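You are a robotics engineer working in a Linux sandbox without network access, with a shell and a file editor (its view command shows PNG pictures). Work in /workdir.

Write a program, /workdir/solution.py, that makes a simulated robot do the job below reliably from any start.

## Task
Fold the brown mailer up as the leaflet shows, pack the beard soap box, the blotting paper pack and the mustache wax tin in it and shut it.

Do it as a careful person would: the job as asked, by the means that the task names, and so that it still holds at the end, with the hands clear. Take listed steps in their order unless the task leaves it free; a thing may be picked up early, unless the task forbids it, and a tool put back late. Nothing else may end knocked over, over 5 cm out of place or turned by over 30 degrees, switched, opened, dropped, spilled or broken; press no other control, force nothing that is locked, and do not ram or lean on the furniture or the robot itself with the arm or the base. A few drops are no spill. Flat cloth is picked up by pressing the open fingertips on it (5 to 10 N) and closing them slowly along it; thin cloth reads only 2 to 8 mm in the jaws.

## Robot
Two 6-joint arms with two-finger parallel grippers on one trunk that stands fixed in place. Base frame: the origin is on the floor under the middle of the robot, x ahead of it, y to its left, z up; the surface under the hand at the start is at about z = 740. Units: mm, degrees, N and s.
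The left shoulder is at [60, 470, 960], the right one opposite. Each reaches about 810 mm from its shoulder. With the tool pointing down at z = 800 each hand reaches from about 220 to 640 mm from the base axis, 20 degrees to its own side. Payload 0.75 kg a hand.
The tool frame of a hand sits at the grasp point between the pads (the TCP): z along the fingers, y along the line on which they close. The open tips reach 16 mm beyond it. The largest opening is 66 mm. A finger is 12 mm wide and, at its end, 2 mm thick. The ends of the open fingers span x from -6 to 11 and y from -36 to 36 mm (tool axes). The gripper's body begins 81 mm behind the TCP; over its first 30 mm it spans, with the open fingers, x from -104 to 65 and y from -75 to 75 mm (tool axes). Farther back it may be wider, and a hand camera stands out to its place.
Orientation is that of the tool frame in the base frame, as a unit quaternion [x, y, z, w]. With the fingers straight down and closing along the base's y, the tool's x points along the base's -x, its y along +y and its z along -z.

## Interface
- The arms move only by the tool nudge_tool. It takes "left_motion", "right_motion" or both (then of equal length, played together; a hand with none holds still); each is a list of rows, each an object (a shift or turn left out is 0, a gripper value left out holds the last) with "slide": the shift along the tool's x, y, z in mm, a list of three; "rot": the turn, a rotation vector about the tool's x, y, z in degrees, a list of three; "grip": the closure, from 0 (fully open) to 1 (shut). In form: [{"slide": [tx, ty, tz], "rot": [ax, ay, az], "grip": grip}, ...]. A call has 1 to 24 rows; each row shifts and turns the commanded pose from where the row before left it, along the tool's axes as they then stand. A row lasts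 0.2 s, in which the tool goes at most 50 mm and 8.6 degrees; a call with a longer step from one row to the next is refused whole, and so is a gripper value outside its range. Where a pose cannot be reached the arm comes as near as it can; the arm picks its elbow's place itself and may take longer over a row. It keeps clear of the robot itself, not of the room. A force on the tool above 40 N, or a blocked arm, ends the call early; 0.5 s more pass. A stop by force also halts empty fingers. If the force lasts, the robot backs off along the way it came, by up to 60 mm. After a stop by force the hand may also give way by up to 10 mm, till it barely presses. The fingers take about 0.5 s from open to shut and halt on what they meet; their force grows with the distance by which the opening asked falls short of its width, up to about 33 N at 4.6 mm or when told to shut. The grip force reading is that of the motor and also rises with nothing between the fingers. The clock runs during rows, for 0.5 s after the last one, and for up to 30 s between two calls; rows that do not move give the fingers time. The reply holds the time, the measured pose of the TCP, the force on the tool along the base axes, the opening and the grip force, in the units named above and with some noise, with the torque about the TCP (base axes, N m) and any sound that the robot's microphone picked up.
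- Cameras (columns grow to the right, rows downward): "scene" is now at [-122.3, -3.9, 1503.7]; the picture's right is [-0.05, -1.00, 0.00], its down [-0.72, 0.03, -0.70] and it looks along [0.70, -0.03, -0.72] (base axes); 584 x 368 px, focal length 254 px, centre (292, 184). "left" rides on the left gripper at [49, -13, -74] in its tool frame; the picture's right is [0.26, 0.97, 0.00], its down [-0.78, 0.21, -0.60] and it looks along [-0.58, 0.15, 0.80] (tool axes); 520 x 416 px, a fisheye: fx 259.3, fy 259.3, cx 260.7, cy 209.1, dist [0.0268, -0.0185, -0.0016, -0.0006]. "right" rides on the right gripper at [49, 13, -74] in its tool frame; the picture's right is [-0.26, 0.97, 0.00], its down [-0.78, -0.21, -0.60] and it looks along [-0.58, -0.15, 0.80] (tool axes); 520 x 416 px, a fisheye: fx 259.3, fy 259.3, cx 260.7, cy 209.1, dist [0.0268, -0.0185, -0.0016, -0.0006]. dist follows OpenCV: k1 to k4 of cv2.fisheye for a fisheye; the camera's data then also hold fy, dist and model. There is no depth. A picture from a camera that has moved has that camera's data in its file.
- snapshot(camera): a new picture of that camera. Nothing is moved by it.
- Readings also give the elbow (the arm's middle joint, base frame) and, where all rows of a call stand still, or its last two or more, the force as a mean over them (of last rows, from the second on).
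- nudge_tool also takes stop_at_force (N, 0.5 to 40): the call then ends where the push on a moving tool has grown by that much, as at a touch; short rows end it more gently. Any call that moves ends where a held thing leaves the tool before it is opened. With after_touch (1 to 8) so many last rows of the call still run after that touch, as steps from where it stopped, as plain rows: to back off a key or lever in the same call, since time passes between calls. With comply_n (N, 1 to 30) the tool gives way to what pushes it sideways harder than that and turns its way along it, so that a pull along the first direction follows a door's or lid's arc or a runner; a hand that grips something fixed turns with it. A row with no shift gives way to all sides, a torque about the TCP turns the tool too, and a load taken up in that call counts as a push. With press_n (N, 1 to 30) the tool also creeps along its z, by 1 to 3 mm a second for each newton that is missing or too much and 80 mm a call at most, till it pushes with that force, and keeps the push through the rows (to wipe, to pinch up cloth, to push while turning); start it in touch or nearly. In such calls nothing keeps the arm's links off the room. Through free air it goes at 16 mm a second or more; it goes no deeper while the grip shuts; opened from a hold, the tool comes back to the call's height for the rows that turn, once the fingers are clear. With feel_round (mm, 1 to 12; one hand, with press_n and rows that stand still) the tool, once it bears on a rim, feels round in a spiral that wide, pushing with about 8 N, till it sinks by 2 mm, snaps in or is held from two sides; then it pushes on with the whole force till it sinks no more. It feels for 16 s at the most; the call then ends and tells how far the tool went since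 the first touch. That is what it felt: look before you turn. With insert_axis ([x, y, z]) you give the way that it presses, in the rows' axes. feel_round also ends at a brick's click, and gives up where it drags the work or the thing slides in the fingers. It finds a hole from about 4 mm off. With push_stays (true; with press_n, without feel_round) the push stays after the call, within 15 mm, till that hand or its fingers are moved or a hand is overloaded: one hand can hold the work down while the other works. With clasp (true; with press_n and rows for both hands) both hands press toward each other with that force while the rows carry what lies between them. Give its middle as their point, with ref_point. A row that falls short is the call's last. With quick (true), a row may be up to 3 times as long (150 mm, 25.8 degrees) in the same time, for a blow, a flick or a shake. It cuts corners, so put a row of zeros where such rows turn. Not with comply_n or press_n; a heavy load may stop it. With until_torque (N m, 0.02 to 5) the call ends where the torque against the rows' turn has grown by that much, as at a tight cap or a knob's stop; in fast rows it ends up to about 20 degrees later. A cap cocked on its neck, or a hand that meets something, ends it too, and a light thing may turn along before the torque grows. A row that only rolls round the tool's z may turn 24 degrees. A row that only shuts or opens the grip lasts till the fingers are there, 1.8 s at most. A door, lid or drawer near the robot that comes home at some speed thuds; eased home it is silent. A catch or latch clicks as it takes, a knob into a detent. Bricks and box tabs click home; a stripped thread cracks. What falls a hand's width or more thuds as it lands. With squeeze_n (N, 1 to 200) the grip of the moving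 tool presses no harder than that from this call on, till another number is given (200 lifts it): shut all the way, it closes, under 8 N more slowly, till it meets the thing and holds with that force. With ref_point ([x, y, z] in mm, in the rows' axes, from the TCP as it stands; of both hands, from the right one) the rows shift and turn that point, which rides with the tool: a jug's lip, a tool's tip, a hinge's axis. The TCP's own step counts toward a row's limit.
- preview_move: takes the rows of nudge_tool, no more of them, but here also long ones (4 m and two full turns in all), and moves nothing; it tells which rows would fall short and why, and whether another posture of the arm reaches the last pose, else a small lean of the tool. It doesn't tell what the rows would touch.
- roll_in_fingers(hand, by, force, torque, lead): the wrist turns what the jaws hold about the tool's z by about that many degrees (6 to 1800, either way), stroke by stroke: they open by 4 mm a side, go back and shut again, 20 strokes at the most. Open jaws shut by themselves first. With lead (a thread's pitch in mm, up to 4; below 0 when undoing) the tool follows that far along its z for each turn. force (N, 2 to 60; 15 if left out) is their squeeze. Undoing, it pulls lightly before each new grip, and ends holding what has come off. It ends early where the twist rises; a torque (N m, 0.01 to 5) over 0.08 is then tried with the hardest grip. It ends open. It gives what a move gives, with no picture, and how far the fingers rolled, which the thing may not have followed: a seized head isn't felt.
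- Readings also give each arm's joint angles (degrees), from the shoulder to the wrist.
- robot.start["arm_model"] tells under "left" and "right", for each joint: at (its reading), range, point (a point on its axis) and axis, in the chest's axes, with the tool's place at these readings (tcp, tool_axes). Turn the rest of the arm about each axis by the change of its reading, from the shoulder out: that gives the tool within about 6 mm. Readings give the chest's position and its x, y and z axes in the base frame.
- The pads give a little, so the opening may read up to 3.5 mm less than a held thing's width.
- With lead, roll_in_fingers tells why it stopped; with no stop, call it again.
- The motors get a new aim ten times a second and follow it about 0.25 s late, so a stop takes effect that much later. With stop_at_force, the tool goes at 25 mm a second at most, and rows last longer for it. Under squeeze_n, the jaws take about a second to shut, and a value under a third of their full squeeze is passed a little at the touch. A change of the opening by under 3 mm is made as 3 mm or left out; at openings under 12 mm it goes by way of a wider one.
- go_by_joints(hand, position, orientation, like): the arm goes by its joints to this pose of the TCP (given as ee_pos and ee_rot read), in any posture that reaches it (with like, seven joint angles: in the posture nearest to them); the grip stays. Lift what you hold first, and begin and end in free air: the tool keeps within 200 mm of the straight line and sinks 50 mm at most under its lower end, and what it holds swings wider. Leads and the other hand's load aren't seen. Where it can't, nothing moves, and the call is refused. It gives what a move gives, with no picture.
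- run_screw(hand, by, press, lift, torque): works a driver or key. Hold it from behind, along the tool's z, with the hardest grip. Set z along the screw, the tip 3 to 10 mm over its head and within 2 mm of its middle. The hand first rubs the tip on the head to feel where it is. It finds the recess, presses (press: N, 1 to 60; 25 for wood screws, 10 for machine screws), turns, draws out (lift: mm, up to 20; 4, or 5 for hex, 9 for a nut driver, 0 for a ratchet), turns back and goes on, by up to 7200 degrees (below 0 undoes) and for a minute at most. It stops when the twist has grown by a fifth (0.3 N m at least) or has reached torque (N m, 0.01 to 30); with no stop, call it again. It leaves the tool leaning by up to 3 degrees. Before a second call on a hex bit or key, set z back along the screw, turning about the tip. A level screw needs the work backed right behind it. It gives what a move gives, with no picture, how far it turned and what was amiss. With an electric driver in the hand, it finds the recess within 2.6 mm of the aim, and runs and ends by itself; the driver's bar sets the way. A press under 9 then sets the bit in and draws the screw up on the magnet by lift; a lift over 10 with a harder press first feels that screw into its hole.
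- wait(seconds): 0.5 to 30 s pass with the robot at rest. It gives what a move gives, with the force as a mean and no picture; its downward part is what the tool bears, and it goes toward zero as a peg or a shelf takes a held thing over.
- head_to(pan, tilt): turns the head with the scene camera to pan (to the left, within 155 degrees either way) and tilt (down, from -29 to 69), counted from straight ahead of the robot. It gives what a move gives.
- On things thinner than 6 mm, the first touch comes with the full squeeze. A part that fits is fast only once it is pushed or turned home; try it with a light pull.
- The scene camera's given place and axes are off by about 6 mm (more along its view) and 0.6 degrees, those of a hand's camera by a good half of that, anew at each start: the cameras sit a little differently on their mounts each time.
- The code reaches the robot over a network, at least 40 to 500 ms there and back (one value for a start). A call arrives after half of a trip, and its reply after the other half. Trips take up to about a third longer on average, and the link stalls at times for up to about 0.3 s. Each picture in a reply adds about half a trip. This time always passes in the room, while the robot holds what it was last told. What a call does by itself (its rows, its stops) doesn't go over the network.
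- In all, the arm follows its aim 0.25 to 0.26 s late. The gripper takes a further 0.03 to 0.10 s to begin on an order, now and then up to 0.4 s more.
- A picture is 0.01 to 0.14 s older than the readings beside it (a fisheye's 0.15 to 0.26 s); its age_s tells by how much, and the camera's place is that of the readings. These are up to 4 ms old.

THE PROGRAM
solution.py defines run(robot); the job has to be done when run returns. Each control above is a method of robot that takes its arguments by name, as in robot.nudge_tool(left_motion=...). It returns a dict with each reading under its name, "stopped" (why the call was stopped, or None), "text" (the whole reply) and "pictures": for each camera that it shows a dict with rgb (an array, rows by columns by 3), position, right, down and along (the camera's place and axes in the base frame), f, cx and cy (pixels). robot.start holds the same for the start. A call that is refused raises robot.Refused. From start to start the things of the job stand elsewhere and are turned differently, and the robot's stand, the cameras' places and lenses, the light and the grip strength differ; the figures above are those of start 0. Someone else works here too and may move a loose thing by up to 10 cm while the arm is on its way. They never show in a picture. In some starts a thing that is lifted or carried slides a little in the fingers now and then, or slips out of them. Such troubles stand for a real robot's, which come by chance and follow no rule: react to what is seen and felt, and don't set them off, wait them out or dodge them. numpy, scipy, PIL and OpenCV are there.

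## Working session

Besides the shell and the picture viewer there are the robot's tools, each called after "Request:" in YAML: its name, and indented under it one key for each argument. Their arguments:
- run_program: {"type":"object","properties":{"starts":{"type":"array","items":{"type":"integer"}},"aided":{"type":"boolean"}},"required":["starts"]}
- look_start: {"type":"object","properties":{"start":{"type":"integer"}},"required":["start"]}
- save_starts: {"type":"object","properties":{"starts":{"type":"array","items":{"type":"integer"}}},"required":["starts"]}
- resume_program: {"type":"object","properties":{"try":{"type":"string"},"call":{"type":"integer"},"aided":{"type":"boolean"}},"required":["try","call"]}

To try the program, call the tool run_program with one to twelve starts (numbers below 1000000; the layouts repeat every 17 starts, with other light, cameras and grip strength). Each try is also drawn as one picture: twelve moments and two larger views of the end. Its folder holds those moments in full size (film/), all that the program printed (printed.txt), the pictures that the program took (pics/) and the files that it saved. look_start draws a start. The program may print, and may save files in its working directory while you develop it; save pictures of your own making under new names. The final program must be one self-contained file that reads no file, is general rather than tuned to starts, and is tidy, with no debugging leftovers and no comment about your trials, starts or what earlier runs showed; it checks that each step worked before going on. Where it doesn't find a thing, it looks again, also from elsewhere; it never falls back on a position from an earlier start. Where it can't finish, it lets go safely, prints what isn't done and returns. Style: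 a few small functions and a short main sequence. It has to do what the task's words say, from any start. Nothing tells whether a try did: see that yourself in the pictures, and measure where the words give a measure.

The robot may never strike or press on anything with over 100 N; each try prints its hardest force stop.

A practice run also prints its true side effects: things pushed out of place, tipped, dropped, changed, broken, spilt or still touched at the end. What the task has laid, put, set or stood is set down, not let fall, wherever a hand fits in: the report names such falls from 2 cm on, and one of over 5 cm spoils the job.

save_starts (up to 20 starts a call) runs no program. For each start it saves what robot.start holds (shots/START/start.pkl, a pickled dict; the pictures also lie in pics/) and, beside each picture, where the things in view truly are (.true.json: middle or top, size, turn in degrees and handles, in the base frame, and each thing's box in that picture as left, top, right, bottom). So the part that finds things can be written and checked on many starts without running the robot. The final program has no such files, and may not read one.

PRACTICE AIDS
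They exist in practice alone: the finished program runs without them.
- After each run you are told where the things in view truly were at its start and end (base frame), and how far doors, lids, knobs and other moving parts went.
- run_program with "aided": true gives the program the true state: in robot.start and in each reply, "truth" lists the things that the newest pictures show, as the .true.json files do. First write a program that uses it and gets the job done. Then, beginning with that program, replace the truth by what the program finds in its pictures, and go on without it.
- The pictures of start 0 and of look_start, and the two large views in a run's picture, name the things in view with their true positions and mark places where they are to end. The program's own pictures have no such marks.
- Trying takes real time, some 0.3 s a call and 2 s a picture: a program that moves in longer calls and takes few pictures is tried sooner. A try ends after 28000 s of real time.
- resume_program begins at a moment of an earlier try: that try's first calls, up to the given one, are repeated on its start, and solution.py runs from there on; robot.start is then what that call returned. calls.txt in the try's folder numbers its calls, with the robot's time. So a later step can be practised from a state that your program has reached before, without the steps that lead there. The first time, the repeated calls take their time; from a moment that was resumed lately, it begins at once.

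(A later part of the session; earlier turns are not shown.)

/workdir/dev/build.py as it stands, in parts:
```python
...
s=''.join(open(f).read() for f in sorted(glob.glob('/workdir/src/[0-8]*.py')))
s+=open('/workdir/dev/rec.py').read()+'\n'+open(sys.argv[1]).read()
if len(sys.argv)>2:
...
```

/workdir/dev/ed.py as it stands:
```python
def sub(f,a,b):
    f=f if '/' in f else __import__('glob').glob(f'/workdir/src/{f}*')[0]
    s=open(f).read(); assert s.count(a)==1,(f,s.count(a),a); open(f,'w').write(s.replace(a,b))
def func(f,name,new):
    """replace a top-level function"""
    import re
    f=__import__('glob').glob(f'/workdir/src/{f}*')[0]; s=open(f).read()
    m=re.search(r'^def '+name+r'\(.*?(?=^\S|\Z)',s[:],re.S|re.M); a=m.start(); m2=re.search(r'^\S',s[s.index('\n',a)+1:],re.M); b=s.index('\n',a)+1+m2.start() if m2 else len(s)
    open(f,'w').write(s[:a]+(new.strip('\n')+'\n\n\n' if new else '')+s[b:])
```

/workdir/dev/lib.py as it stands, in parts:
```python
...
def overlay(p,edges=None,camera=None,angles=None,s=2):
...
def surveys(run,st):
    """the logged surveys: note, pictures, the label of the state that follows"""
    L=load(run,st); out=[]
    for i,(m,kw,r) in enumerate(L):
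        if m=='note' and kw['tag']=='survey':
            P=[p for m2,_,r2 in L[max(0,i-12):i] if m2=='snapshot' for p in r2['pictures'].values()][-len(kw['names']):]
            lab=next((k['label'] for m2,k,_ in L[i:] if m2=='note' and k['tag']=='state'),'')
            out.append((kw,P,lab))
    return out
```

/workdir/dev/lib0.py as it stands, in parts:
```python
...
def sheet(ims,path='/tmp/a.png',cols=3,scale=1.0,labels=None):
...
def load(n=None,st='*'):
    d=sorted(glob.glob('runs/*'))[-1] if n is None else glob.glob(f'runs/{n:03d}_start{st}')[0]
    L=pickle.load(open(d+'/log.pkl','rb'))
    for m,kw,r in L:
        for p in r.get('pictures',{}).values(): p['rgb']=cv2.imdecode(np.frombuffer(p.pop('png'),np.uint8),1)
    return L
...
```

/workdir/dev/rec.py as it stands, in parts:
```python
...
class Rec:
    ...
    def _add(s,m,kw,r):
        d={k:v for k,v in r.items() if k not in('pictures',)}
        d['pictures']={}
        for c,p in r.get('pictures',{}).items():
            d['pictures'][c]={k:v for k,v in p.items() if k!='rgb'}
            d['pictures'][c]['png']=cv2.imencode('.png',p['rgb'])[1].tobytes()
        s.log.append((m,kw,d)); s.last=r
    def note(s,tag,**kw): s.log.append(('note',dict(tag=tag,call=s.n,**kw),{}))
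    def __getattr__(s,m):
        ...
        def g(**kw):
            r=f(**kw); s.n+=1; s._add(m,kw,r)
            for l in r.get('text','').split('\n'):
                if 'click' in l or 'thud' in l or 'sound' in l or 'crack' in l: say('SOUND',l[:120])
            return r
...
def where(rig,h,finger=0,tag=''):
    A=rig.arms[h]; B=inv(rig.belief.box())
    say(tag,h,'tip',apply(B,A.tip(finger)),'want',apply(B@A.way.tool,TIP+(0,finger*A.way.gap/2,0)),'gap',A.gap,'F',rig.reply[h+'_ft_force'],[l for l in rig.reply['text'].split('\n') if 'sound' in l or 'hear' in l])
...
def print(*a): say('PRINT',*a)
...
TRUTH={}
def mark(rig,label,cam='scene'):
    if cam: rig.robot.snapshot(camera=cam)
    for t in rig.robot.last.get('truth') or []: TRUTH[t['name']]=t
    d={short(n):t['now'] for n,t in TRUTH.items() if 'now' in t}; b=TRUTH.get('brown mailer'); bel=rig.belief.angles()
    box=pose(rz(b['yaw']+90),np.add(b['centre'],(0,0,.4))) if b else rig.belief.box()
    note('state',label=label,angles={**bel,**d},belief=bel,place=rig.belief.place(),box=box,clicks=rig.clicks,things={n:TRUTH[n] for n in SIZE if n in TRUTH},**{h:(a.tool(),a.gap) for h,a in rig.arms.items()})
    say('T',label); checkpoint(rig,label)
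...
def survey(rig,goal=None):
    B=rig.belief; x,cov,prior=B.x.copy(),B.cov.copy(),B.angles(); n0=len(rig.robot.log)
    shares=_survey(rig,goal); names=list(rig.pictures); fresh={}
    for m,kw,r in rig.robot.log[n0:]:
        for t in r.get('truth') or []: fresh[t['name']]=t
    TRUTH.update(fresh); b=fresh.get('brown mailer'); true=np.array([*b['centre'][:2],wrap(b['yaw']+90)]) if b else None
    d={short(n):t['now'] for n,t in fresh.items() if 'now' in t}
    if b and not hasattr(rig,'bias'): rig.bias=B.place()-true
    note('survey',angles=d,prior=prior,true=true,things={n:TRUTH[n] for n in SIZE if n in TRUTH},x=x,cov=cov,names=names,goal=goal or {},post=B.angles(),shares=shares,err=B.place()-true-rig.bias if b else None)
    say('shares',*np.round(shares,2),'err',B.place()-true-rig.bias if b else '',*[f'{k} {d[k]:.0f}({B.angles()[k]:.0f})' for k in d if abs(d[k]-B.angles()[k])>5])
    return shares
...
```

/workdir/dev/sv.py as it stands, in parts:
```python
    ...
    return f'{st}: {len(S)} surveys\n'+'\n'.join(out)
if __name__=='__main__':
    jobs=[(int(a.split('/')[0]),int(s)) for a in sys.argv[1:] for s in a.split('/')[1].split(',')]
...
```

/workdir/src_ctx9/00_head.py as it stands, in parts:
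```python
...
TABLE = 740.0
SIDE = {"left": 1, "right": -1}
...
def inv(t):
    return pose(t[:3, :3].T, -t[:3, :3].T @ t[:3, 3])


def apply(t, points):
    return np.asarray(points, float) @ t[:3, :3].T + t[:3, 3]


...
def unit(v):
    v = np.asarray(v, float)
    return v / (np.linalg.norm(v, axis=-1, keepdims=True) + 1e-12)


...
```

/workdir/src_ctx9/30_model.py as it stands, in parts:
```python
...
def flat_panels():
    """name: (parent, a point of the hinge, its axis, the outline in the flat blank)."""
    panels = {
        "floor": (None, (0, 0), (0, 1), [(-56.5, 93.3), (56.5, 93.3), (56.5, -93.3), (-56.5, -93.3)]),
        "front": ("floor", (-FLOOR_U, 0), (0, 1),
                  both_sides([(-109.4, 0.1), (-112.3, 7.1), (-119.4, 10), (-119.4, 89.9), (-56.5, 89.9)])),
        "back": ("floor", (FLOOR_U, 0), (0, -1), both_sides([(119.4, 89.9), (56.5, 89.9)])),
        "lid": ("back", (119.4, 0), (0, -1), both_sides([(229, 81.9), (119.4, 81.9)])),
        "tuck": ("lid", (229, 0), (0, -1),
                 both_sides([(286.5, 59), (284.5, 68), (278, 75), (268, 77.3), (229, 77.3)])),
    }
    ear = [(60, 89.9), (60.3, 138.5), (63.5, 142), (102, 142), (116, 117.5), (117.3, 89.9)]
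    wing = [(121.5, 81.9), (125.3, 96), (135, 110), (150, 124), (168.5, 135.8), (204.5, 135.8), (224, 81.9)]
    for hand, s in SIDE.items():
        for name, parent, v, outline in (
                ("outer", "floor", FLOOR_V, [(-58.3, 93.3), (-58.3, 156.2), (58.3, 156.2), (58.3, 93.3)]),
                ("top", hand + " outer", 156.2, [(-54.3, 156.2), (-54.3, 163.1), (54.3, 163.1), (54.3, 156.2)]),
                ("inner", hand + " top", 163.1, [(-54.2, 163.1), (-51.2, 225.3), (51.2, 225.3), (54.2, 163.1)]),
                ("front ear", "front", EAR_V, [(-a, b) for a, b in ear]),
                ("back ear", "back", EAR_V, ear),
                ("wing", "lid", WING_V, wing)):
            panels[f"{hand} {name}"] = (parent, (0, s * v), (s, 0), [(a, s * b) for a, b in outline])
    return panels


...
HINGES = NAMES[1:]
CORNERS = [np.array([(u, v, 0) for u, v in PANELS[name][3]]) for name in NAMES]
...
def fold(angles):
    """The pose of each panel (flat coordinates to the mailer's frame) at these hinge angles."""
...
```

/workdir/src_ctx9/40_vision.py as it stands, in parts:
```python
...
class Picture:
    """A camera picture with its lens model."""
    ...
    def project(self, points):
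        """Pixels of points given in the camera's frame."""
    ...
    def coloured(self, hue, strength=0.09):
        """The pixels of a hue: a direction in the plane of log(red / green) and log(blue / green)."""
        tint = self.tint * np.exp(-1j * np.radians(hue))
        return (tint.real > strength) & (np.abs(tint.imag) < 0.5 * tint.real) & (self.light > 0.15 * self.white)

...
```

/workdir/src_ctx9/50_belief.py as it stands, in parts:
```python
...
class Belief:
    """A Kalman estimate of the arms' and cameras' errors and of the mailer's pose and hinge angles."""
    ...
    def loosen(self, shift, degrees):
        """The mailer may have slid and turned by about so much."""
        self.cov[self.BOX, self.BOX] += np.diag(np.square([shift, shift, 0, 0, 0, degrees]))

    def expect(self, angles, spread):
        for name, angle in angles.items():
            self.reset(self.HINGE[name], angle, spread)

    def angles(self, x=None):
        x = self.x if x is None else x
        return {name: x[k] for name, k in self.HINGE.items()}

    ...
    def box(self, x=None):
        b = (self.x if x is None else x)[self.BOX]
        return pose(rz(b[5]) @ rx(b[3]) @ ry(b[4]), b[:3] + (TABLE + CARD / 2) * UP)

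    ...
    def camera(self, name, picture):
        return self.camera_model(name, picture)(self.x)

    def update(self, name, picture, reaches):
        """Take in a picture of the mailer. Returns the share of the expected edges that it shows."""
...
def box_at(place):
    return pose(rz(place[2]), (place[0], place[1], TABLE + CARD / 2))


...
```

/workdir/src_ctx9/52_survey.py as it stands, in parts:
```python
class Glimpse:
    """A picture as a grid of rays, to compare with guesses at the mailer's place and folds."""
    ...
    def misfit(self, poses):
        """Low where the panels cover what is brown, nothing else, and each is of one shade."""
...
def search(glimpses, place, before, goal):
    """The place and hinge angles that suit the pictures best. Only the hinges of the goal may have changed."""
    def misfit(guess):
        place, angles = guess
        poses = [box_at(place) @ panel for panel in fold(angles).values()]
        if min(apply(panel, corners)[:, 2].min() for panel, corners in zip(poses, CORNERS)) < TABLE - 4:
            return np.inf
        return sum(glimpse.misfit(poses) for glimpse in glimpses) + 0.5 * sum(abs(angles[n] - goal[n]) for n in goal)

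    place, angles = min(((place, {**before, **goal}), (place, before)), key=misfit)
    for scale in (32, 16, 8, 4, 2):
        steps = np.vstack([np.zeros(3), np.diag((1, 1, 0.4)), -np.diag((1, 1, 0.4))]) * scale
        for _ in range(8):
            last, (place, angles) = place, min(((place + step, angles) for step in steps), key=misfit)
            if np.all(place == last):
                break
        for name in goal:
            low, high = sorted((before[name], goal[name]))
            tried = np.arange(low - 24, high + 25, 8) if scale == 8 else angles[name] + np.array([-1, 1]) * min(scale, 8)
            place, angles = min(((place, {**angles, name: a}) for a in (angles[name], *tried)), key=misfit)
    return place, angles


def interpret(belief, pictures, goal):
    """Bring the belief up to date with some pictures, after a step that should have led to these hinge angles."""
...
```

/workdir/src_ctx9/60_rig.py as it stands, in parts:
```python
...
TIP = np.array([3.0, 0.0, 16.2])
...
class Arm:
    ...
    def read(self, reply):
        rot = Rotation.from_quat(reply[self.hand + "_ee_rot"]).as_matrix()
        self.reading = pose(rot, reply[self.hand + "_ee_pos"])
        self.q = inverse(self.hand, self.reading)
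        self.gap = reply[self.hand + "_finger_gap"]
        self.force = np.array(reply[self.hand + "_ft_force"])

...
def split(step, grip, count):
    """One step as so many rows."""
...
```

```bash
cd /workdir; export OMP_NUM_THREADS=1 OPENBLAS_NUM_THREADS=1; cat > /tmp/o.py <<'E'
exec(open('/workdir/dev/lib.py').read())
np.set_printoptions(precision=1,suppress=True,linewidth=170)
import sys
for d in sorted(sum([glob.glob(f'runs/{int(a):03d}_start*') for a in sys.argv[1:]],[])):
    L=pickle.load(open(d+'/log.pkl','rb')); out=[]; moved=[]; says=''
    for i,(m,kw,r) in enumerate(L):
        if m=='note' and kw['tag']=='moved': moved.append(kw)
        if m=='note' and kw['tag']=='state': out.append('|') if out and out[-1]!='|' else 0
        if m=='note' and kw['tag']=='say' and 'want' in kw['text']: says=kw['text']
        if (m=='wait' and kw['seconds']==3) or (m=='note' and kw['tag']=='say' and 'slipped' in kw['text']):
            k=moved[-2]; f=k['force']*(1,1,0)
            if np.linalg.norm(f)<3 or 'gap 6' not in says: continue
            off=apply(k['tool'],TIP)-apply(k['want'],TIP); out.append(f"{'/'.join(says.split('|')[0].split()[:3])}:{off@unit(f):.0f}")
    print(d[5:],*out)
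E
python3 /tmp/o.py 49 50
```

```text
049_start15 1/-1/1:27 | 20/13/11:2 46/12/11:0 | 23/18/0:-0 41/18/0:-1 | -0/14/16:5 30/17/41:11 | 0/15/18:7 |
049_start17 19/13/12:1 47/13/11:3 | 23/18/0:-1 45/18/0:1 |
049_start19 20/13/11:2 47/12/11:1 | 23/18/0:-1 | 38/18/0:8 52/18/0:10 | -0/15/18:5 30/15/42:8 | -0/15/18:6 28/14/45:7 |
049_start23 1/-1/1:28 | 20/12/11:2 47/12/11:2 | 27/18/0:1 48/18/0:6 | 0/17/18:7 32/24/25:4 | -0/15/26:11 43/10/25:10 |
049_start27 19/14/10:2 47/13/11:3 | 24/19/0:0 42/19/0:1 | -0/15/19:6 28/14/45:7 |
049_start37 20/13/10:2 48/12/10:3 | 28/19/0:4 48/19/0:6 | -0/14/28:9 43/9/30:12 | -0/15/24:10 41/11/28:10 |
050_start35 18/13/12:1 41/12/10:-2 | 25/32/0:1 46/32/0:3 | 1/17/16:7 41/20/15:9 | -0/15/19:6 41/16/22:8 |
050_start38 0/-0/0:36 | 18/13/12:3 42/13/10:2 | 24/32/0:0 45/32/0:3 | -0/16/21:8 41/16/22:10 | 0/0/-0:31 |
050_start39 17/14/12:1 41/13/11:-0 | 24/32/0:0 41/32/0:-1 | 2/14/14:5 23/46/15:5 | 0/16/17:5 31/27/26:6 |
050_start41 0/-0/-0:30 | 1/-1/-0:32 | 1/-1/-0:33 |
050_start42 0/-0/1:32 | 1/0/-1:38 | 19/13/14:5 44/11/11:5 | 26/33/0:0 47/33/0:4 | 1/19/16:9 42/18/14:8 | 0/21/18:11 42/22/15:12 |
050_start43 17/14/11:1 42/13/11:1 | 23/32/0:2 42/32/0:2 | 0/16/17:7 37/22/23:12 | -0/15/21:8 41/12/25:9 |
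050_start45 18/14/13:2 42/13/10:0 | 25/32/0:1 46/32/0:3 | 0/17/20:9 43/15/18:10 | 0/18/18:8 42/17/18:10 |
050_start46 17/13/12:0 42/12/11:-1 | 0/32/0:14 32/32/0:-10 | 57/32/0:27 | 55/32/0:27 |
```

```bash
cd /workdir; export OMP_NUM_THREADS=1 OPENBLAS_NUM_THREADS=1; cat > dev/neg.py <<'E'
"""neg.py run/starts: how much better than the alternative each step's true outcome fits the pictures"""
exec(open('/workdir/dev/lib.py').read())
import multiprocessing as mp
sh=lambda k:k.replace('left ','L').replace('right ','R').replace('front ear','fe').replace('back ear','be').replace('outer','o').replace('inner','i').replace('top','t').replace('wing','w').replace('front','F').replace('back','B')
exec(os.environ.get('SET',''))
ALT=[({'back':0,'lid':0},{'back':34,'lid':2}),({'front':38},{'front':92}),({'back':32},{'back':88})]
for h in SIDE:
    ALT+=[({h+' front ear':-36},{h+' front ear':90}),({h+' back ear':-30},{h+' back ear':90}),({h+' outer':0,h+' top':0,h+' inner':0},{h+' outer':45,h+' top':10,h+' inner':10}),
     ({h+' outer':51,h+' top':33,h+' inner':72},{h+' outer':90,h+' top':85,h+' inner':95}),({h+' wing':0},{h+' wing':93})]
ALT+=[({'tuck':0},{'tuck':66})]
def one(a):
    run,st=a; out=[]; true={n:0. for n in HINGES}; S=surveys(run,st); T=[]
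    for k,P,lab in S:
        true={**true,**k['angles']}; T.append(true)
    for i,(k,P,lab) in enumerate(S):
        if len(k['names'])<3: continue
        B=Belief(); B.x,B.cov=k['x'].copy(),k['cov'].copy(); true=T[i]
        place=k['true']+k['err']+(S[0][0]['x'][Belief.PLACE]*0) if False else None
        pics_={c:Picture(p) for c,p in zip(k['names'],P)}
        B.expect(true,1); interpret(B,pics_,{}); place=B.place()
        G=[Glimpse(p,B.camera(c,p),2 if c=='scene' else 5) for c,p in pics_.items()]
        mis=lambda A:np.array([g.misfit([box_at(place)@p for p in fold(A).values()]) for g in G])
        for a,b in ALT:
            n=list(a)[0]; isb=lambda t:abs(t[n]-b[n])<abs(t[n]-a[n])
            prev=next((T[j] for j in range(i-1,-1,-1) if len(S[j][0]['names'])==3),T[0]); nxt=next((T[j] for j in range(i+1,len(S)) if len(S[j][0]['names'])==3),true)
            if isb(true)!=isb(prev) or isb(true)!=isb(nxt):
                d=mis({**true,**a})-mis({**true,**b}); out.append((f"{sh(n)}{a[n]}>{b[n]}",isb(true),st,d))
    return out
if __name__=='__main__':
    jobs=[(int(a.split('/')[0]),int(s)) for a in sys.argv[1:] for s in a.split('/')[1].split(',')]
    with mp.Pool(2) as p: R=sum(p.map(one,jobs),[])
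    for key in dict.fromkeys(r[0] for r in R):
        for pos in (True,False): print(key,'done' if pos else 'not ',*[f"{r[3].sum():.0f}({'/'.join(f'{v:.0f}' for v in r[3])})" for r in R if r[0]==key and r[1]==pos])
E
time python3 dev/neg.py 50/35,38,43,45,42 49/19
```

```text
B0>34 done 552(218/164/170) 609(339/111/158) 528(236/121/171) 41(-281/155/167) 633(324/137/172) 78(60/15/3)
B0>34 not  549(217/158/174) 622(358/108/156) 554(252/137/165) 47(-275/150/171) 650(337/138/176) 109(96/16/-3)
F38>92 done 287(128/70/89) 395(224/88/83) 321(153/90/78) 311(148/80/82) 389(223/81/85) 379(127/124/127)
F38>92 not  441(135/145/161) 588(261/169/158) 503(184/164/155) 436(130/154/153) 565(239/161/164) -456(-139/-156/-161)
B32>88 done 614(57/268/290) 511(-7/255/263) 551(-14/273/291) 707(117/287/303) 578(69/245/264) 662(39/294/329)
B32>88 not  681(148/240/293) 948(210/368/370) 641(85/250/306) 826(204/303/319) 921(250/341/330) 694(73/292/328)
Rfe-36>90 done 77(14/16/46) 81(15/24/42) 88(14/15/60) 101(18/20/63) 114(15/16/83)
Rfe-36>90 not  -34(-7/1/-28) -48(-9/-3/-35) -37(-8/0/-29) -45(-11/-1/-33) -58(-11/-1/-46)
Rbe-30>90 done 57(20/6/31) 93(30/15/48) 58(23/10/26) 69(21/8/40) 73(30/7/36) 96(28/4/64)
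Rbe-30>90 not  19(-18/10/27) 21(-17/14/24) 24(-16/15/24) 28(-12/12/27) 14(-28/16/27) 38(-10/14/34)
Lfe-36>90 done 83(15/48/21) 99(22/54/22) 72(15/42/15) 94(18/54/21) 88(17/50/21) 89(18/48/23)
Lfe-36>90 not  -57(-11/-37/-10) -60(-20/-32/-8) -47(-10/-28/-10) -50(-3/-33/-14) -57(-16/-35/-6) -51(-18/-23/-10)
Lbe-30>90 done 96(27/58/11) 128(46/67/15) 49(7/33/9) 107(29/63/15) 117(42/65/11) 91(25/54/12)
Lbe-30>90 not  -30(-7/-23/-1) -74(-25/-47/-2) 100(28/63/9) -42(-7/-33/-2) -60(-19/-38/-4) -46(-8/-34/-4)
Lo0>45 done 244(50/273/-79) 277(106/239/-67) 270(73/267/-70) 232(58/252/-77) 217(76/221/-80) 243(58/263/-78)
Lo0>45 not  -406(-102/-225/-78) -466(-185/-200/-81) -425(-118/-219/-88) -268(15/-205/-78) -422(-154/-189/-79) -470(-152/-235/-83)
Lo51>90 done 132(91/16/24) 158(99/36/23) 195(131/41/24) 164(120/21/23)
Lo51>90 not  0(-18/13/5) 17(1/14/2) -7(-26/13/6) 22(0/13/9)
Ro0>45 done 238(53/-76/261) 231(63/-79/247) 245(46/-81/279) 219(67/-81/233) 265(59/-75/282)
Ro0>45 not  -398(-100/-78/-220) -393(-114/-79/-200) -265(49/-82/-232) -440(-149/-85/-206) -457(-145/-77/-234)
Ro51>90 done 125(90/16/19) 130(103/19/9) 144(95/22/27) 179(128/21/29) 176(118/20/38)
Ro51>90 not  -3(-17/9/6) -14(-10/5/-9) 43(19/10/13) 15(-9/8/16) 25(-9/3/30)
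tuck0>66 done 257(144/41/71) 381(229/63/88) 329(169/74/85) 394(227/82/86)
tuck0>66 not  -172(-78/-48/-47) -9(-17/4/3) -203(-95/-63/-46) -307(-186/-57/-64)
Lw0>93 done 107(47/39/21) 115(56/42/18) 138(56/61/21) 172(76/69/27)
Lw0>93 not  -110(-40/-37/-32) -85(-36/-23/-26) -77(-36/-16/-24) -126(-54/-35/-37)
Rw0>93 done 148(57/23/68) 153(67/20/66) 131(58/16/57) 157(75/19/62)
Rw0>93 not  -141(-40/-36/-65) -137(-42/-38/-56) -136(-41/-35/-60) -133(-49/-39/-44)
real	1m58.092s
user	3m36.106s
sys	0m0.722s
```

```bash
cd /workdir; export OMP_NUM_THREADS=1 OPENBLAS_NUM_THREADS=1; cat > /tmp/e.py <<'E'
import sys; sys.path.insert(0,'/workdir/dev')
from ed import *
sub('52','''        return sum(glimpse.misfit(poses) for glimpse in glimpses) + 0.5 * sum(abs(angles[n] - goal[n]) for n in goal)''',
'''        surprise = sum(min(abs(angles[name] - goal[name]), 20) for name in goal)
        return sum(glimpse.misfit(poses) for glimpse in glimpses) + 0.5 * surprise''')
sub('/workdir/dev/rec.py','''        s.log.append((m,kw,d)); s.last=r''','''        s.log.append((m,kw,d)); s.last=r
        for t in r.get('truth') or []: TRUTH[t['name']]=t''')
sub('/workdir/dev/rec.py','''    d={short(n):t['now'] for n,t in fresh.items() if 'now' in t}''','''    d={short(n):t['now'] for n,t in TRUTH.items() if 'now' in t}''')
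sub('/workdir/dev/lib.py','''    L=load(run,st); out=[]
    for i,(m,kw,r) in enumerate(L):
        if m=='note' and kw['tag']=='survey':''','''    L=load(run,st); out=[]; T={}
    short=lambda n:n[13:].replace('lid wing','wing').replace('wall top','top').replace(' wall','').replace(' flap','')
    for i,(m,kw,r) in enumerate(L):
        T.update({short(t['name']):t['now'] for t in r.get('truth') or [] if 'now' in t})
        if m=='note' and kw['tag']=='survey':
            kw['angles']=dict(T)''')
E
python3 /tmp/e.py; cat > dev/sv.py <<'E'
"""sv.py run/starts: the real survey on logged pictures"""
exec(open('/workdir/dev/lib.py').read())
import time, multiprocessing as mp
sh=lambda k:k.replace('left ','L').replace('right ','R').replace('front ear','fe').replace('back ear','be').replace('outer','o').replace('inner','i').replace('top','t').replace('wing','w').replace('front','F').replace('back','B')
exec(os.environ.get('SET',''))
def one(a):
    run,st=a; S=surveys(run,st); out=[]; angles=S[0][0]['prior']; bias=None
    for i,(k,P,lab) in enumerate(S):
        B=Belief(); B.x,B.cov=k['x'].copy(),k['cov'].copy(); B.expect(angles,1)
        if bias is None: bias=B.place()-k['true']
        t=time.time(); sh_=interpret(B,{c:Picture(p) for c,p in zip(k['names'],P)},k['goal']); angles=B.angles()
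        bad=[f"{sh(n)} {k['angles'][n]:.0f}({angles[n]:.0f})" for n in k['angles'] if abs(angles[n]-k['angles'][n])>float(os.environ.get('TOL',7)) and (n in k['goal'] or n in('front','back','lid'))]
        e=B.place()-k['true']-bias
        if bad or min(sh_)<0.5 or np.abs(e).max()>3 or os.environ.get('ALL'): out.append(f"{st}/{i} {lab[:18]} {np.round(sh_,2)} e{e.round(1)} "+' '.join(bad))
    return f'{st}: {len(S)} surveys\n'+'\n'.join(out)
if __name__=='__main__':
    jobs=[(int(a.split('/')[0]),int(s)) for a in sys.argv[1:] for s in a.split('/')[1].split(',')]
    with mp.Pool(2) as p: print('\n'.join(p.map(one,jobs)))
E
time python3 dev/sv.py 50/35,38,43,45,42,39 49/19,27
```

```text
35: 31 surveys
35/6 raise the front wa [0.88 0.74 0.78] e[ 0.  -0.2  0.5] Rfe -38(-49) F 94(113) Lfe -38(-51)
35/7 raise the back wal [0.85 0.75] e[ 1.  -0.6  0.6] F 94(112)
35/8 raise the back wal [0.87 0.73 0.74] e[0.8 0.  0.6] F 81(112)
35/9 fold in the right  [0.74 0.73] e[ 1.5 -0.7  0.3] F 89(111)
35/14 roll the left wall [0.89 0.79 0.73] e[ 1.3 -0.1 -0.3] Li 99(58) Lt 81(90)
35/17 roll the right wal [0.82 0.73 0.75] e[ 1.1 -1.   0.5] Rt 82(60) Ri 98(90)
38: 20 surveys
38/8 raise the front wa [0.9  0.76 0.69] e[-0.1 -0.   0.2] Lfe -36(-43) F 93(106)
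38/9 raise the back wal [0.88 0.82] e[0.3 0.  0.2] F 93(105)
38/10 raise the back wal [0.94 0.69 0.73] e[ 0.8 -0.5  0.4] F 80(104)
38/11 fold in the right  [0.87 0.72] e[ 0.4 -0.5  0.4] F 89(104)
38/14 fold in the left e [0.89 0.68 0.66] e[ 0.9 -0.8  0.1] Lfe 90(38) F 90(107)
38/15 raised left [0.82 0.67] e[ 1.6 -0.3  0.3] F 90(107)
38/16 roll the left wall [0.82 0.61 0.66] e[0.5 0.1 0.2] Li 72(58) Lt 33(92) Lfe 90(28) Lo 51(106) Lbe 88(60)
38/19 roll the right wal [0.79 0.53 0.62] e[-0.1 -0.2  1.3] Rfe -36(-47) F 90(105)
43: 30 surveys
43/6 raise the front wa [0.9  0.79 0.74] e[-0.8  0.9  0. ] Rfe -35(-42) F 93(109) Lfe -35(-43)
43/7 raise the back wal [0.89 0.79] e[ 0.3  0.8 -0.8] F 93(107)
43/8 raise the back wal [0.93 0.73 0.78] e[-0.4  0.8 -0.3] F 80(107)
43/9 fold in the right  [0.84 0.8 ] e[ 1.2  0.7 -0.6] F 90(106)
43/10 fold in the right  [0.9  0.8  0.83] e[ 0.2  1.7 -0.9] Rfe 94(86) F 90(99)
43/11 fold in the left e [0.83 0.82] e[1.  1.  0.1] F 90(100)
43/12 fold in the left e [0.88 0.79 0.81] e[ 0.6  1.  -0.5] F 90(100)
43/13 raised left [0.82 0.81] e[ 0.9  1.6 -0.2] F 89(100)
43/14 roll the left wall [0.89 0.64 0.78] e[0.3 1.4 0. ] F 89(100) Li 72(90) Lt 33(8)
43/15 seat the left wall [0.88 0.67 0.76] e[-0.1  1.1  0.1] F 89(100)
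43/16 raised right [0.84 0.67] e[ 0.6  0.8 -0.9] F 89(100)
43/17 roll the right wal [0.86 0.67 0.61] e[-0.2  0.7 -0.8] Ri 98(90)
43/25 fold the left wing [0.86 0.77 0.8 ] e[0.9 3.4 0. ] 
45: 32 surveys
45/8 raise the front wa [0.73 0.79 0.79] e[ 1.3 -0.4 -0.8] Rfe -38(-46) F 94(106)
45/9 raise the back wal [0.7  0.81] e[ 0.9 -0.2 -0.8] F 94(105)
45/10 raise the back wal [0.93 0.73 0.75] e[ 1.5 -0.5 -0. ] F 81(105)
45/11 fold in the right  [0.85 0.82] e[ 1.2 -0.2 -0.4] F 90(104)
45/16 roll the left wall [0.89 0.7  0.77] e[ 1.3 -1.  -0.4] Li 101(78)
45/19 roll the right wal [0.88 0.7  0.66] e[ 1.3 -0.7 -0.6] Rt 80(90) Ri 99(86)
42: 31 surveys
42/12 raise the front wa [0.9  0.81 0.75] e[-1.6  0.9  0.5] Rfe -34(-42) F 93(105)
42/13 raise the back wal [0.9  0.81] e[-1.   0.2  0.5] F 93(104)
42/14 raise the back wal [0.96 0.73 0.77] e[-1.7 -0.   0.4] F 80(104)
42/15 fold in the right  [0.85 0.8 ] e[-1.1  0.1  0.1] F 90(103)
42/20 roll the left wall [0.9  0.72 0.65] e[-0.6  0.4 -0.5] Li 100(82)
42/23 roll the right wal [0.89 0.78 0.68] e[-0.8  0.5 -0.4] Ri 99(82)
39: 24 surveys
39/6 raise the front wa [0.89 0.73 0.76] e[-0.3 -1.2 -0.1] F 94(110) Lfe -38(-49)
39/7 raise the back wal [0.87 0.75] e[ 0.3 -0.4 -0.2] F 94(109)
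39/8 raise the back wal [0.92 0.7  0.8 ] e[ 0.4 -0.9  0.5] F 81(109)
39/9 fold in the right  [0.8  0.78] e[ 1.  -1.6  0.2] F 90(109)
39/14 roll the left wall [0.85 0.77 0.83] e[ 1.8 -1.1 -0.3] Li 104(82)
39/17 roll the right wal [0.81 0.85 0.87] e[ 1.7 -1.7 -0.3] Rt 80(90) Ri 99(80)
19: 33 surveys
19/9 raise the front wa [0.52 0.14 0.58] e[3.5 1.5 0.1] F 93(119) B 18(8)
19/10 raise the back wal [0.82 0.74] e[-0.6  0.4  0.3] F 93(119)
19/11 raise the back wal [0.91 0.74 0.77] e[0.1 0.8 0.7] F 81(119)
19/12 fold in the right  [0.84 0.83] e[0.7 0.9 0.1] F 90(119)
19/17 roll the left wall [0.86 0.77 0.79] e[1.  0.4 0.1] Li 99(80)
19/20 roll the right wal [0.83 0.76 0.77] e[ 0.4 -0.3  0.5] F 90(100) Ri 99(90)
19/21 seat the right wal [0.83 0.76 0.75] e[ 0.4 -0.2  0.6] F 90(100)
19/22 pack the beard soa [0.83 0.74 0.8 ] e[ 0.5 -0.3  0.6] F 90(100)
19/23 pack the mustache  [0.83 0.79 0.79] e[ 0.5 -0.2  0.6] F 90(100)
19/24 pack the blotting  [0.83 0.76 0.83] e[ 0.6 -0.   0.6] F 90(100)
19/25 fold the tuck flap [0.83 0.75] e[ 0.9 -0.2  0.6] F 90(100)
19/26 fold the tuck flap [0.84 0.82 0.83] e[1.4 0.3 0.3] F 90(100)
19/27 fold the left wing [0.71 0.74] e[1.6 0.2 0.5] F 90(100)
19/28 fold the left wing [0.85 0.87 0.84] e[ 1.   0.3 -0.4] F 90(100)
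19/29 fold the right win [0.72 0.74] e[ 1.  -0.   0.6] F 90(100)
19/30 fold the right win [0.8  0.82 0.85] e[ 1.3 -0.5  0.1] F 90(100)
19/31 shut the lid [0.83 0.82] e[ 1.1 -0.6 -0. ] F 90(100)
19/32 shut the lid [0.88 0.77 0.79] e[0.8 0.2 0.5] F 89(100)
27: 18 surveys
27/9 raise the front wa [0.32 0.15 0.23] e[ 5.2 -1.9  1.5] Lfe -39(-18) Rfe -39(-16) F 94(119)
27/10 raise the back wal [0.91 0.73] e[ 1.1 -1.3 -0.6] F 94(119)
27/11 raise the back wal [0.93 0.65 0.8 ] e[ 1.6 -1.  -0.6] F 81(119)
27/12 fold in the right  [0.86 0.79] e[ 2.6 -1.1 -0.1] F 90(119)
27/13 fold in the right  [0.94 0.64 0.8 ] e[ 1.8 -0.7  0. ] Rfe 97(90)
27/17 roll the left wall [0.94 0.56 0.79] e[ 2.  -1.3 -0.6] Li 71(87) Lt 41(26)
real	2m56.677s
user	5m11.330s
sys	0m0.920s
```

```bash
cd /workdir; export OMP_NUM_THREADS=1 OPENBLAS_NUM_THREADS=1; cat > dev/ov.py <<'E'
"""ov.py run start survey: the true state drawn on a survey's pictures, and the card mask"""
exec(open('/workdir/dev/lib.py').read())
k,P,lab=surveys(int(sys.argv[1]),int(sys.argv[2]))[int(sys.argv[3])]
B=Belief(); B.x,B.cov=k['x'].copy(),k['cov'].copy(); true={**k['prior'],**k['angles']}; B.expect(true,.1); B.x[B.PLACE]=k['true']
for c,p in zip(k['names'],P): B.loosen(2,1); B.update(c,Picture(p),(5,3,2))
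ims=[];ms=[]
for c,p in zip(k['names'],P):
    pic=Picture(p); cam=inv(B.box())@B.camera(c,pic); s=4 if c=='scene' else 2
    q=pic.project(apply(inv(cam),(-20,0,20))); x0,y0=np.clip((q*s).astype(int)-(260,210),0,None)
    m=np.where(pic.coloured(-55,.2)[...,None],(np.log(pic.light/pic.white*4)*150).clip(0,255)[...,None]*(1,.8,.2),np.where(pic.dark[...,None],(0,0,120),(200,200,255))).astype(np.uint8)
    ims.append(overlay(p,None,cam,true,s)[y0:y0+420,x0:x0+520]); ms.append(overlay({**p,'rgb':m},None,cam,true,s)[y0:y0+420,x0:x0+520])
sheet(ims+ms,'/tmp/a.png',len(ims))
E
python3 dev/ov.py 50 35 6
```

```text
(no output)
```

View /tmp/a.png

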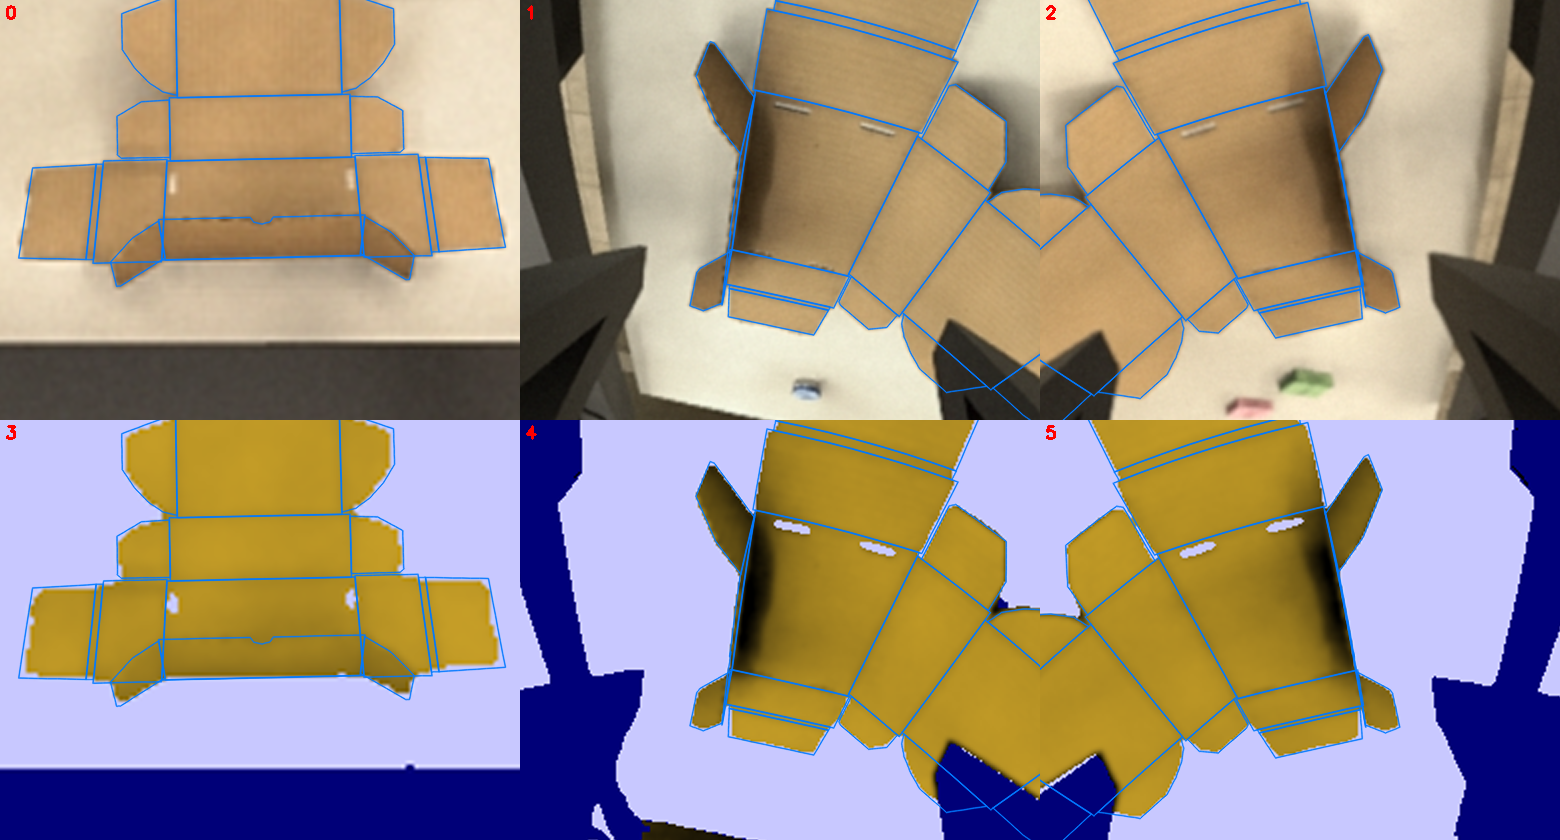

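```bash
cd /workdir; export OMP_NUM_THREADS=1 OPENBLAS_NUM_THREADS=1; cat > /tmp/e.py <<'E'
import sys; sys.path.insert(0,'/workdir/dev')
from ed import *
sub('52','''            tried = np.arange(low - 24, high + 25, 8) if scale == 8 else angles[name] + np.array([-1, 1]) * min(scale, 8)
            place, angles = min(((place, {**angles, name: a}) for a in (angles[name], *tried)), key=misfit)''',
'''            tried = np.arange(low - 24, high + 25, 8) if scale == 8 else angles[name] + np.array([-1, 1]) * min(scale, 8)
            tried = tried[tried <= max(goal[name], 90) + 2]
            place, angles = min(((place, {**angles, name: a}) for a in (angles[name], *tried)), key=misfit)''')
E
python3 /tmp/e.py; time python3 dev/sv.py 50/35,38,43,45,42,39 49/23,27
```

```text
35: 31 surveys
35/8 raise the back wal [0.92 0.63 0.52] e[ 1.1 -0.2  0.6] B 97(88) F 81(92) lid 2(14)
35/9 fold in the right  [0.82 0.6 ] e[ 1.2 -0.4  0.4] B 95(87) lid 1(12)
35/14 roll the left wall [0.88 0.72 0.69] e[ 1.6 -0.  -0.4] Li 99(82)
35/17 roll the right wal [0.81 0.7  0.65] e[ 1.4 -1.1  0.3] Ri 98(80)
38: 20 surveys
38/10 raise the back wal [0.94 0.69 0.71] e[ 0.9 -0.4  0.4] F 80(92)
38/16 roll the left wall [0.8  0.67 0.66] e[1.2 0.2 0.1] Li 72(58) Lt 33(86) Lo 51(86)
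43: 30 surveys
43/8 raise the back wal [0.94 0.69 0.63] e[-0.9  1.  -0.3] F 80(92)
43/14 roll the left wall [0.88 0.62 0.8 ] e[0.2 1.3 0.1] Li 72(88) Lt 33(8)
43/17 roll the right wal [0.9  0.58 0.68] e[-0.2  1.2 -0.9] Ri 98(90)
43/25 fold the left wing [0.87 0.8  0.81] e[0.9 3.4 0. ] 
45: 32 surveys
45/10 raise the back wal [0.93 0.6  0.56] e[ 1.4 -0.4  0. ] F 81(93) Lbe -36(-27) B 96(88) lid 2(14)
45/11 fold in the right  [0.85 0.64] e[ 0.9 -0.1 -0.3] lid 1(10)
45/16 roll the left wall [0.89 0.69 0.75] e[ 1.2 -1.  -0.4] Li 101(78)
45/19 roll the right wal [0.88 0.68 0.64] e[ 0.8 -0.7 -0.7] Rt 80(88) Ri 99(84)
42: 31 surveys
42/14 raise the back wal [0.95 0.61 0.61] e[-2.1  0.3  0.5] F 80(92)
42/20 roll the left wall [0.92 0.7  0.64] e[-0.6  0.7 -0.6] Li 100(82)
42/23 roll the right wal [0.9  0.76 0.64] e[-0.6  0.7 -0.6] Rt 80(88) Ri 99(80)
39: 24 surveys
39/8 raise the back wal [0.93 0.61 0.74] e[-0.2 -0.9  0.5] F 81(93)
39/14 roll the left wall [0.85 0.79 0.82] e[ 1.7 -1.1 -0.3] Li 104(82)
39/17 roll the right wal [0.82 0.86 0.84] e[ 1.9 -1.8 -0.3] Ri 99(86)
23: 35 surveys
23/10 raise the front wa [0.36 0.12 0.13] e[ 5.4 -0.5 -2.5] Rfe -37(2) Lfe -37(-16)
23/12 raise the back wal [0.9  0.67 0.57] e[-1.2  0.1  0.2] Rbe -30(-40) F 81(92)
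23/18 roll the left wall [0.89 0.81 0.74] e[0.4 0.5 0.4] Li 97(74)
23/21 roll the right wal [0.87 0.86 0.78] e[0.1 0.3 0.4] Rt 81(70) Ri 98(90)
27: 18 surveys
27/9 raise the front wa [0.32 0.18 0.15] e[ 5.2 -1.9  1.5] Lfe -39(22) Rfe -39(-10)
27/11 raise the back wal [0.93 0.7  0.6 ] e[ 1.2 -1.  -0.5] F 81(92)
27/13 fold in the right  [0.94 0.74 0.81] e[ 1.9 -0.5  0. ] Rfe 97(88)
27/17 roll the left wall [0.95 0.57 0.78] e[ 2.2 -1.2 -0.6] Li 71(87) Lt 41(26)
real	3m42.899s
user	6m49.868s
sys	0m1.214s
```

```bash
cd /workdir; export OMP_NUM_THREADS=1 OPENBLAS_NUM_THREADS=1; cat > /tmp/e.py <<'E'
import sys; sys.path.insert(0,'/workdir/dev')
from ed import *
func('52','search','''
def search(glimpses, place, before, goal):
    """The place and hinge angles that suit the pictures best. Only the hinges of the goal may have changed."""
    def misfit(guess):
        place, angles = guess
        poses = [box_at(place) @ panel for panel in fold(angles).values()]
        if min(apply(panel, corners)[:, 2].min() for panel, corners in zip(poses, CORNERS)) < TABLE - 4:
            return np.inf
        surprise = sum(min(abs(angles[name] - goal[name]), 20) for name in goal)
        return sum(glimpse.misfit(poses) for glimpse in glimpses) + 0.5 * surprise

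    def slide(place, angles, scale):
        steps = np.vstack([np.zeros(3), np.diag((1, 1, 0.4)), -np.diag((1, 1, 0.4))]) * scale
        for _ in range(8):
            last, (place, angles) = place, min(((place + step, angles) for step in steps), key=misfit)
            if np.all(place == last):
                break
        return place, angles

    def bend(place, angles, reach, step):
        for name in goal:
            tried = angles[name] + np.arange(-reach, reach + 1, step)
            tried = tried[(tried > min(before[name], goal[name]) - 30) & (tried < max(goal[name], 90) + 3)]
            place, angles = min(((place, {**angles, name: a}) for a in (angles[name], *tried)), key=misfit)
        return place, angles

    starts = [{**before, **goal}, before]
    place, angles = min(((place, angles) for angles in starts), key=misfit)
    for scale in (32, 16, 8, 4):
        place, angles = slide(place, angles, scale)
    place, angles = min((bend(*bend(place, angles, 132, 12), 8, 8) for angles in starts), key=misfit)
    for scale in (8, 4, 2):
        place, angles = bend(*slide(place, angles, scale), scale, scale)
    return place, angles
''')
E
python3 /tmp/e.py; sed -i 's/k\[.goal.\]); angles=B/({**k["goal"],"back":95,"front":82} if lab.startswith("raise the back") and k["goal"] else k["goal"])); angles=B/' dev/sv.py; time python3 dev/sv.py 50/35,38,43,45 49/27,37
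```

```text
35: 31 surveys
35/14 roll the left wall [0.89 0.79 0.74] e[ 1.3 -0.3 -0.3] Li 99(90) Lt 81(62)
35/17 roll the right wal [0.83 0.74 0.66] e[ 1.  -0.8  0.5] Rt 82(64) Ri 98(88)
38: 20 surveys
38/11 fold in the right  [0.89 0.74] e[ 0.9 -0.6  0.2] F 89(81)
38/16 roll the left wall [0.79 0.68 0.68] e[1.5 0.2 0. ] Li 72(52) Lt 33(88) Lo 51(86)
43: 30 surveys
43/10 fold in the right  [0.91 0.78 0.88] e[ 0.1  1.5 -0.9] Rfe 94(76)
43/14 roll the left wall [0.85 0.69 0.64] e[ 1.6  1.6 -0.2] Li 72(90) Lt 33(86)
43/17 roll the right wal [0.77 0.59 0.74] e[ 0.2  1.8 -1. ] Rt 81(60) Ri 98(90)
43/25 fold the left wing [0.8  0.74 0.86] e[ 1.1  3.9 -0.1] 
43/26 fold the right win [0.74 0.82] e[ 1.2  3.2 -0.4] 
43/27 fold the right win [0.78 0.72 0.83] e[ 1.3  3.1 -0.4] 
43/28 shut the lid [0.8  0.71] e[ 1.4  3.1 -0.4] 
43/29 shut the lid [0.81 0.67 0.88] e[ 0.9  3.2 -0. ] 
45: 32 surveys
45/11 fold in the right  [0.88 0.74] e[ 1.6 -0.1 -0.4] F 90(81)
45/16 roll the left wall [0.87 0.65 0.77] e[ 2.6 -0.6 -0.6] Li 101(90)
45/19 roll the right wal [0.88 0.72 0.7 ] e[ 1.5 -0.8 -0.6] Rt 80(88) Ri 99(90)
27: 18 surveys
27/9 raise the front wa [0.33 0.15 0.15] e[ 1.2  0.1 -1.7] Lfe -39(92) Rfe -39(92)
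27/12 fold in the right  [0.87 0.78] e[ 2.9 -1.1 -0.1] F 90(81)
27/17 roll the left wall [0.9  0.56 0.7 ] e[ 2.2 -1.6 -0.6] Li 71(88) Lt 41(88)
37: 32 surveys
37/5 lift the lid [0.88 0.82 0.88] e[-3.1 -0.2  0.1] 
37/8 raise the front wa [0.54 0.55 0.56] e[-0.2 -0.4 -0.6] Rfe -36(-12) B 19(8) Lfe -36(-20)
37/16 roll the left wall [0.85 0.87 0.84] e[-1.1 -0.9  0.1] Lt 80(62) Li 99(90)
37/19 roll the right wal [0.84 0.85 0.9 ] e[-0.8 -1.9  0.4] Rt 81(66) Ri 98(90)
real	3m38.886s
user	6m15.249s
sys	0m0.803s
```

```bash
cd /workdir; export OMP_NUM_THREADS=1 OPENBLAS_NUM_THREADS=1; python3 dev/ov.py 50 38 16
```

```text
(no output)
```

View /tmp/a.png

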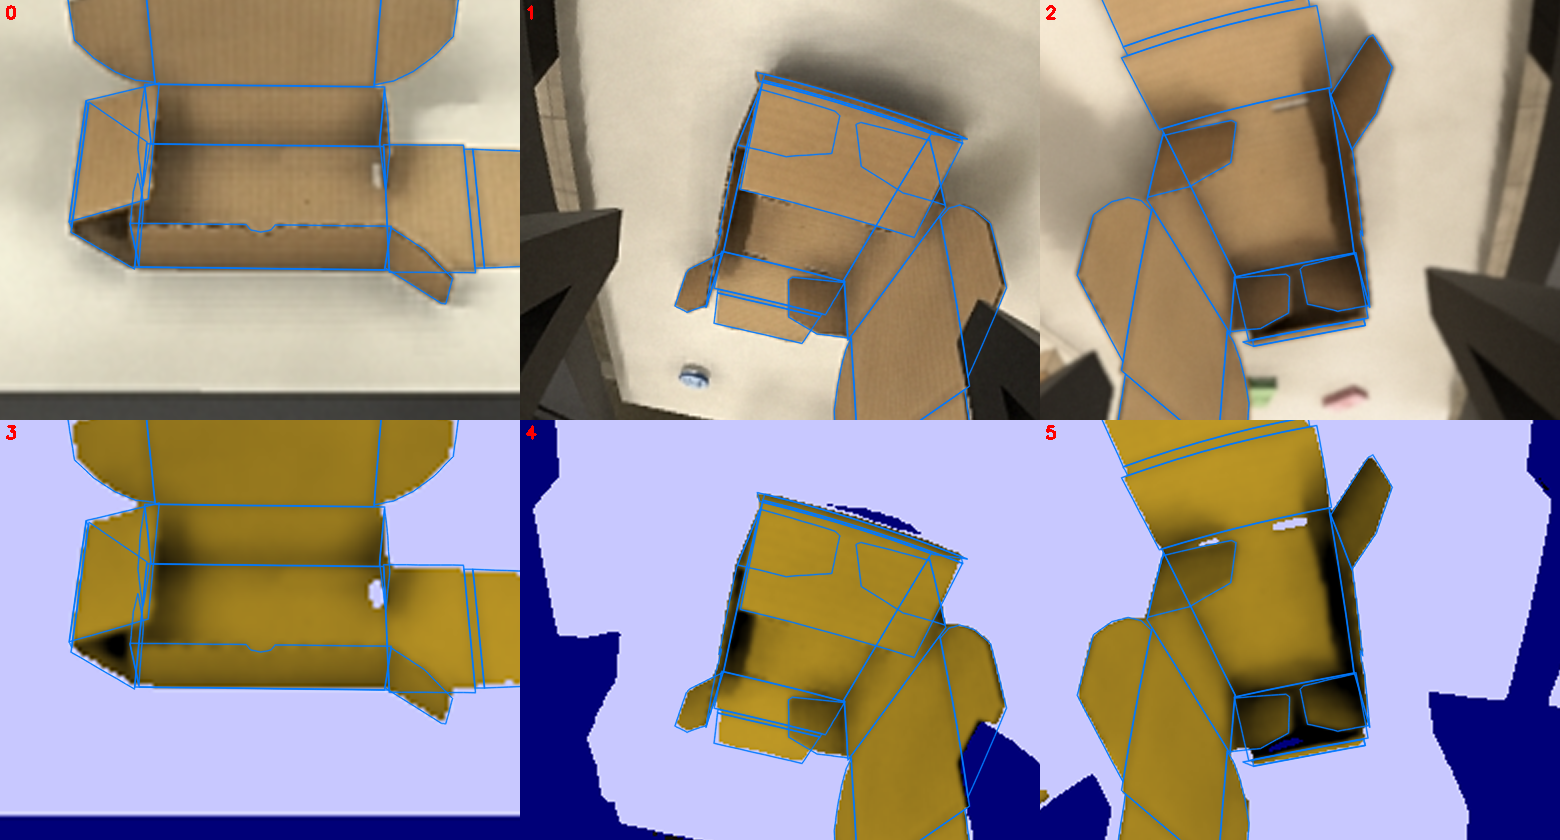

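```bash
cd /workdir; export OMP_NUM_THREADS=1 OPENBLAS_NUM_THREADS=1; cat > /tmp/o.py <<'E'
exec(open('/workdir/dev/lib.py').read())
np.set_printoptions(precision=1,suppress=True,linewidth=170)
for run,st,i in ((50,38,16),(50,43,14),(50,35,14)):
    k,P,lab=surveys(run,st)[i]
    B=Belief(); B.x,B.cov=k['x'].copy(),k['cov'].copy(); true={**k['prior'],**k['angles']}; B.expect(true,.1); B.x[B.PLACE]=k['true']
    for c,p in zip(k['names'],P): B.loosen(2,1); B.update(c,Picture(p),(5,3,2))
    G=[Glimpse(Picture(p),B.camera(c,Picture(p)),2 if c=='scene' else 5) for c,p in zip(k['names'],P)]
    for o,t,n in ((51,33,72),(51,90,90),(51,90,20),(66,90,90),(78,90,90),(90,90,90),(86,88,52)):
        A={**true,'left outer':o,'left top':t,'left inner':n}; ps=[box_at(B.place())@p for p in fold(A).values()]
        m=np.array([g.misfit(ps) for g in G]); print(st,o,t,n,m,m.sum().round(),min(apply(panel, corners)[:, 2].min() for panel, corners in zip(ps, CORNERS)).round())
E
python3 /tmp/o.py
```

```text
38 51 33 72 [-1751.8  -724.   -795. ] -3271.0 741.0
38 51 90 90 [-1700.1  -716.3  -794. ] -3210.0 741.0
38 51 90 20 [-1745.2  -725.   -790.1] -3260.0 741.0
38 66 90 90 [-1688.5  -706.1  -798.4] -3193.0 741.0
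38 78 90 90 [-1669.3  -702.6  -802.3] -3174.0 741.0
38 90 90 90 [-1649.1  -701.5  -796.8] -3147.0 741.0
38 86 88 52 [-1695.6  -700.6  -811.3] -3208.0 741.0
43 51 33 72 [-1189.6  -626.3  -816.6] -2633.0 741.0
43 51 90 90 [-1159.5  -597.5  -812.8] -2570.0 741.0
43 51 90 20 [-1186.7  -621.6  -811.8] -2620.0 741.0
43 66 90 90 [-1150.4  -594.   -816.9] -2561.0 741.0
43 78 90 90 [-1136.7  -589.2  -817.3] -2543.0 741.0
43 90 90 90 [-1121.6  -586.1  -813.9] -2522.0 741.0
43 86 88 52 [-1138.4  -586.7  -821. ] -2546.0 741.0
35 51 33 72 [-876.5 -424.  -765.9] -2066.0 741.0
35 51 90 90 [-886.2 -440.3 -772.4] -2099.0 741.0
35 51 90 20 [-884.8 -436.2 -773.9] -2095.0 741.0
35 66 90 90 [-908.2 -445.5 -771.8] -2125.0 741.0
35 78 90 90 [-935.1 -443.2 -776.2] -2155.0 741.0
35 90 90 90 [-968.5 -442.4 -789.7] -2201.0 741.0
35 86 88 52 [-961.7 -440.6 -789.1] -2191.0 741.0
```

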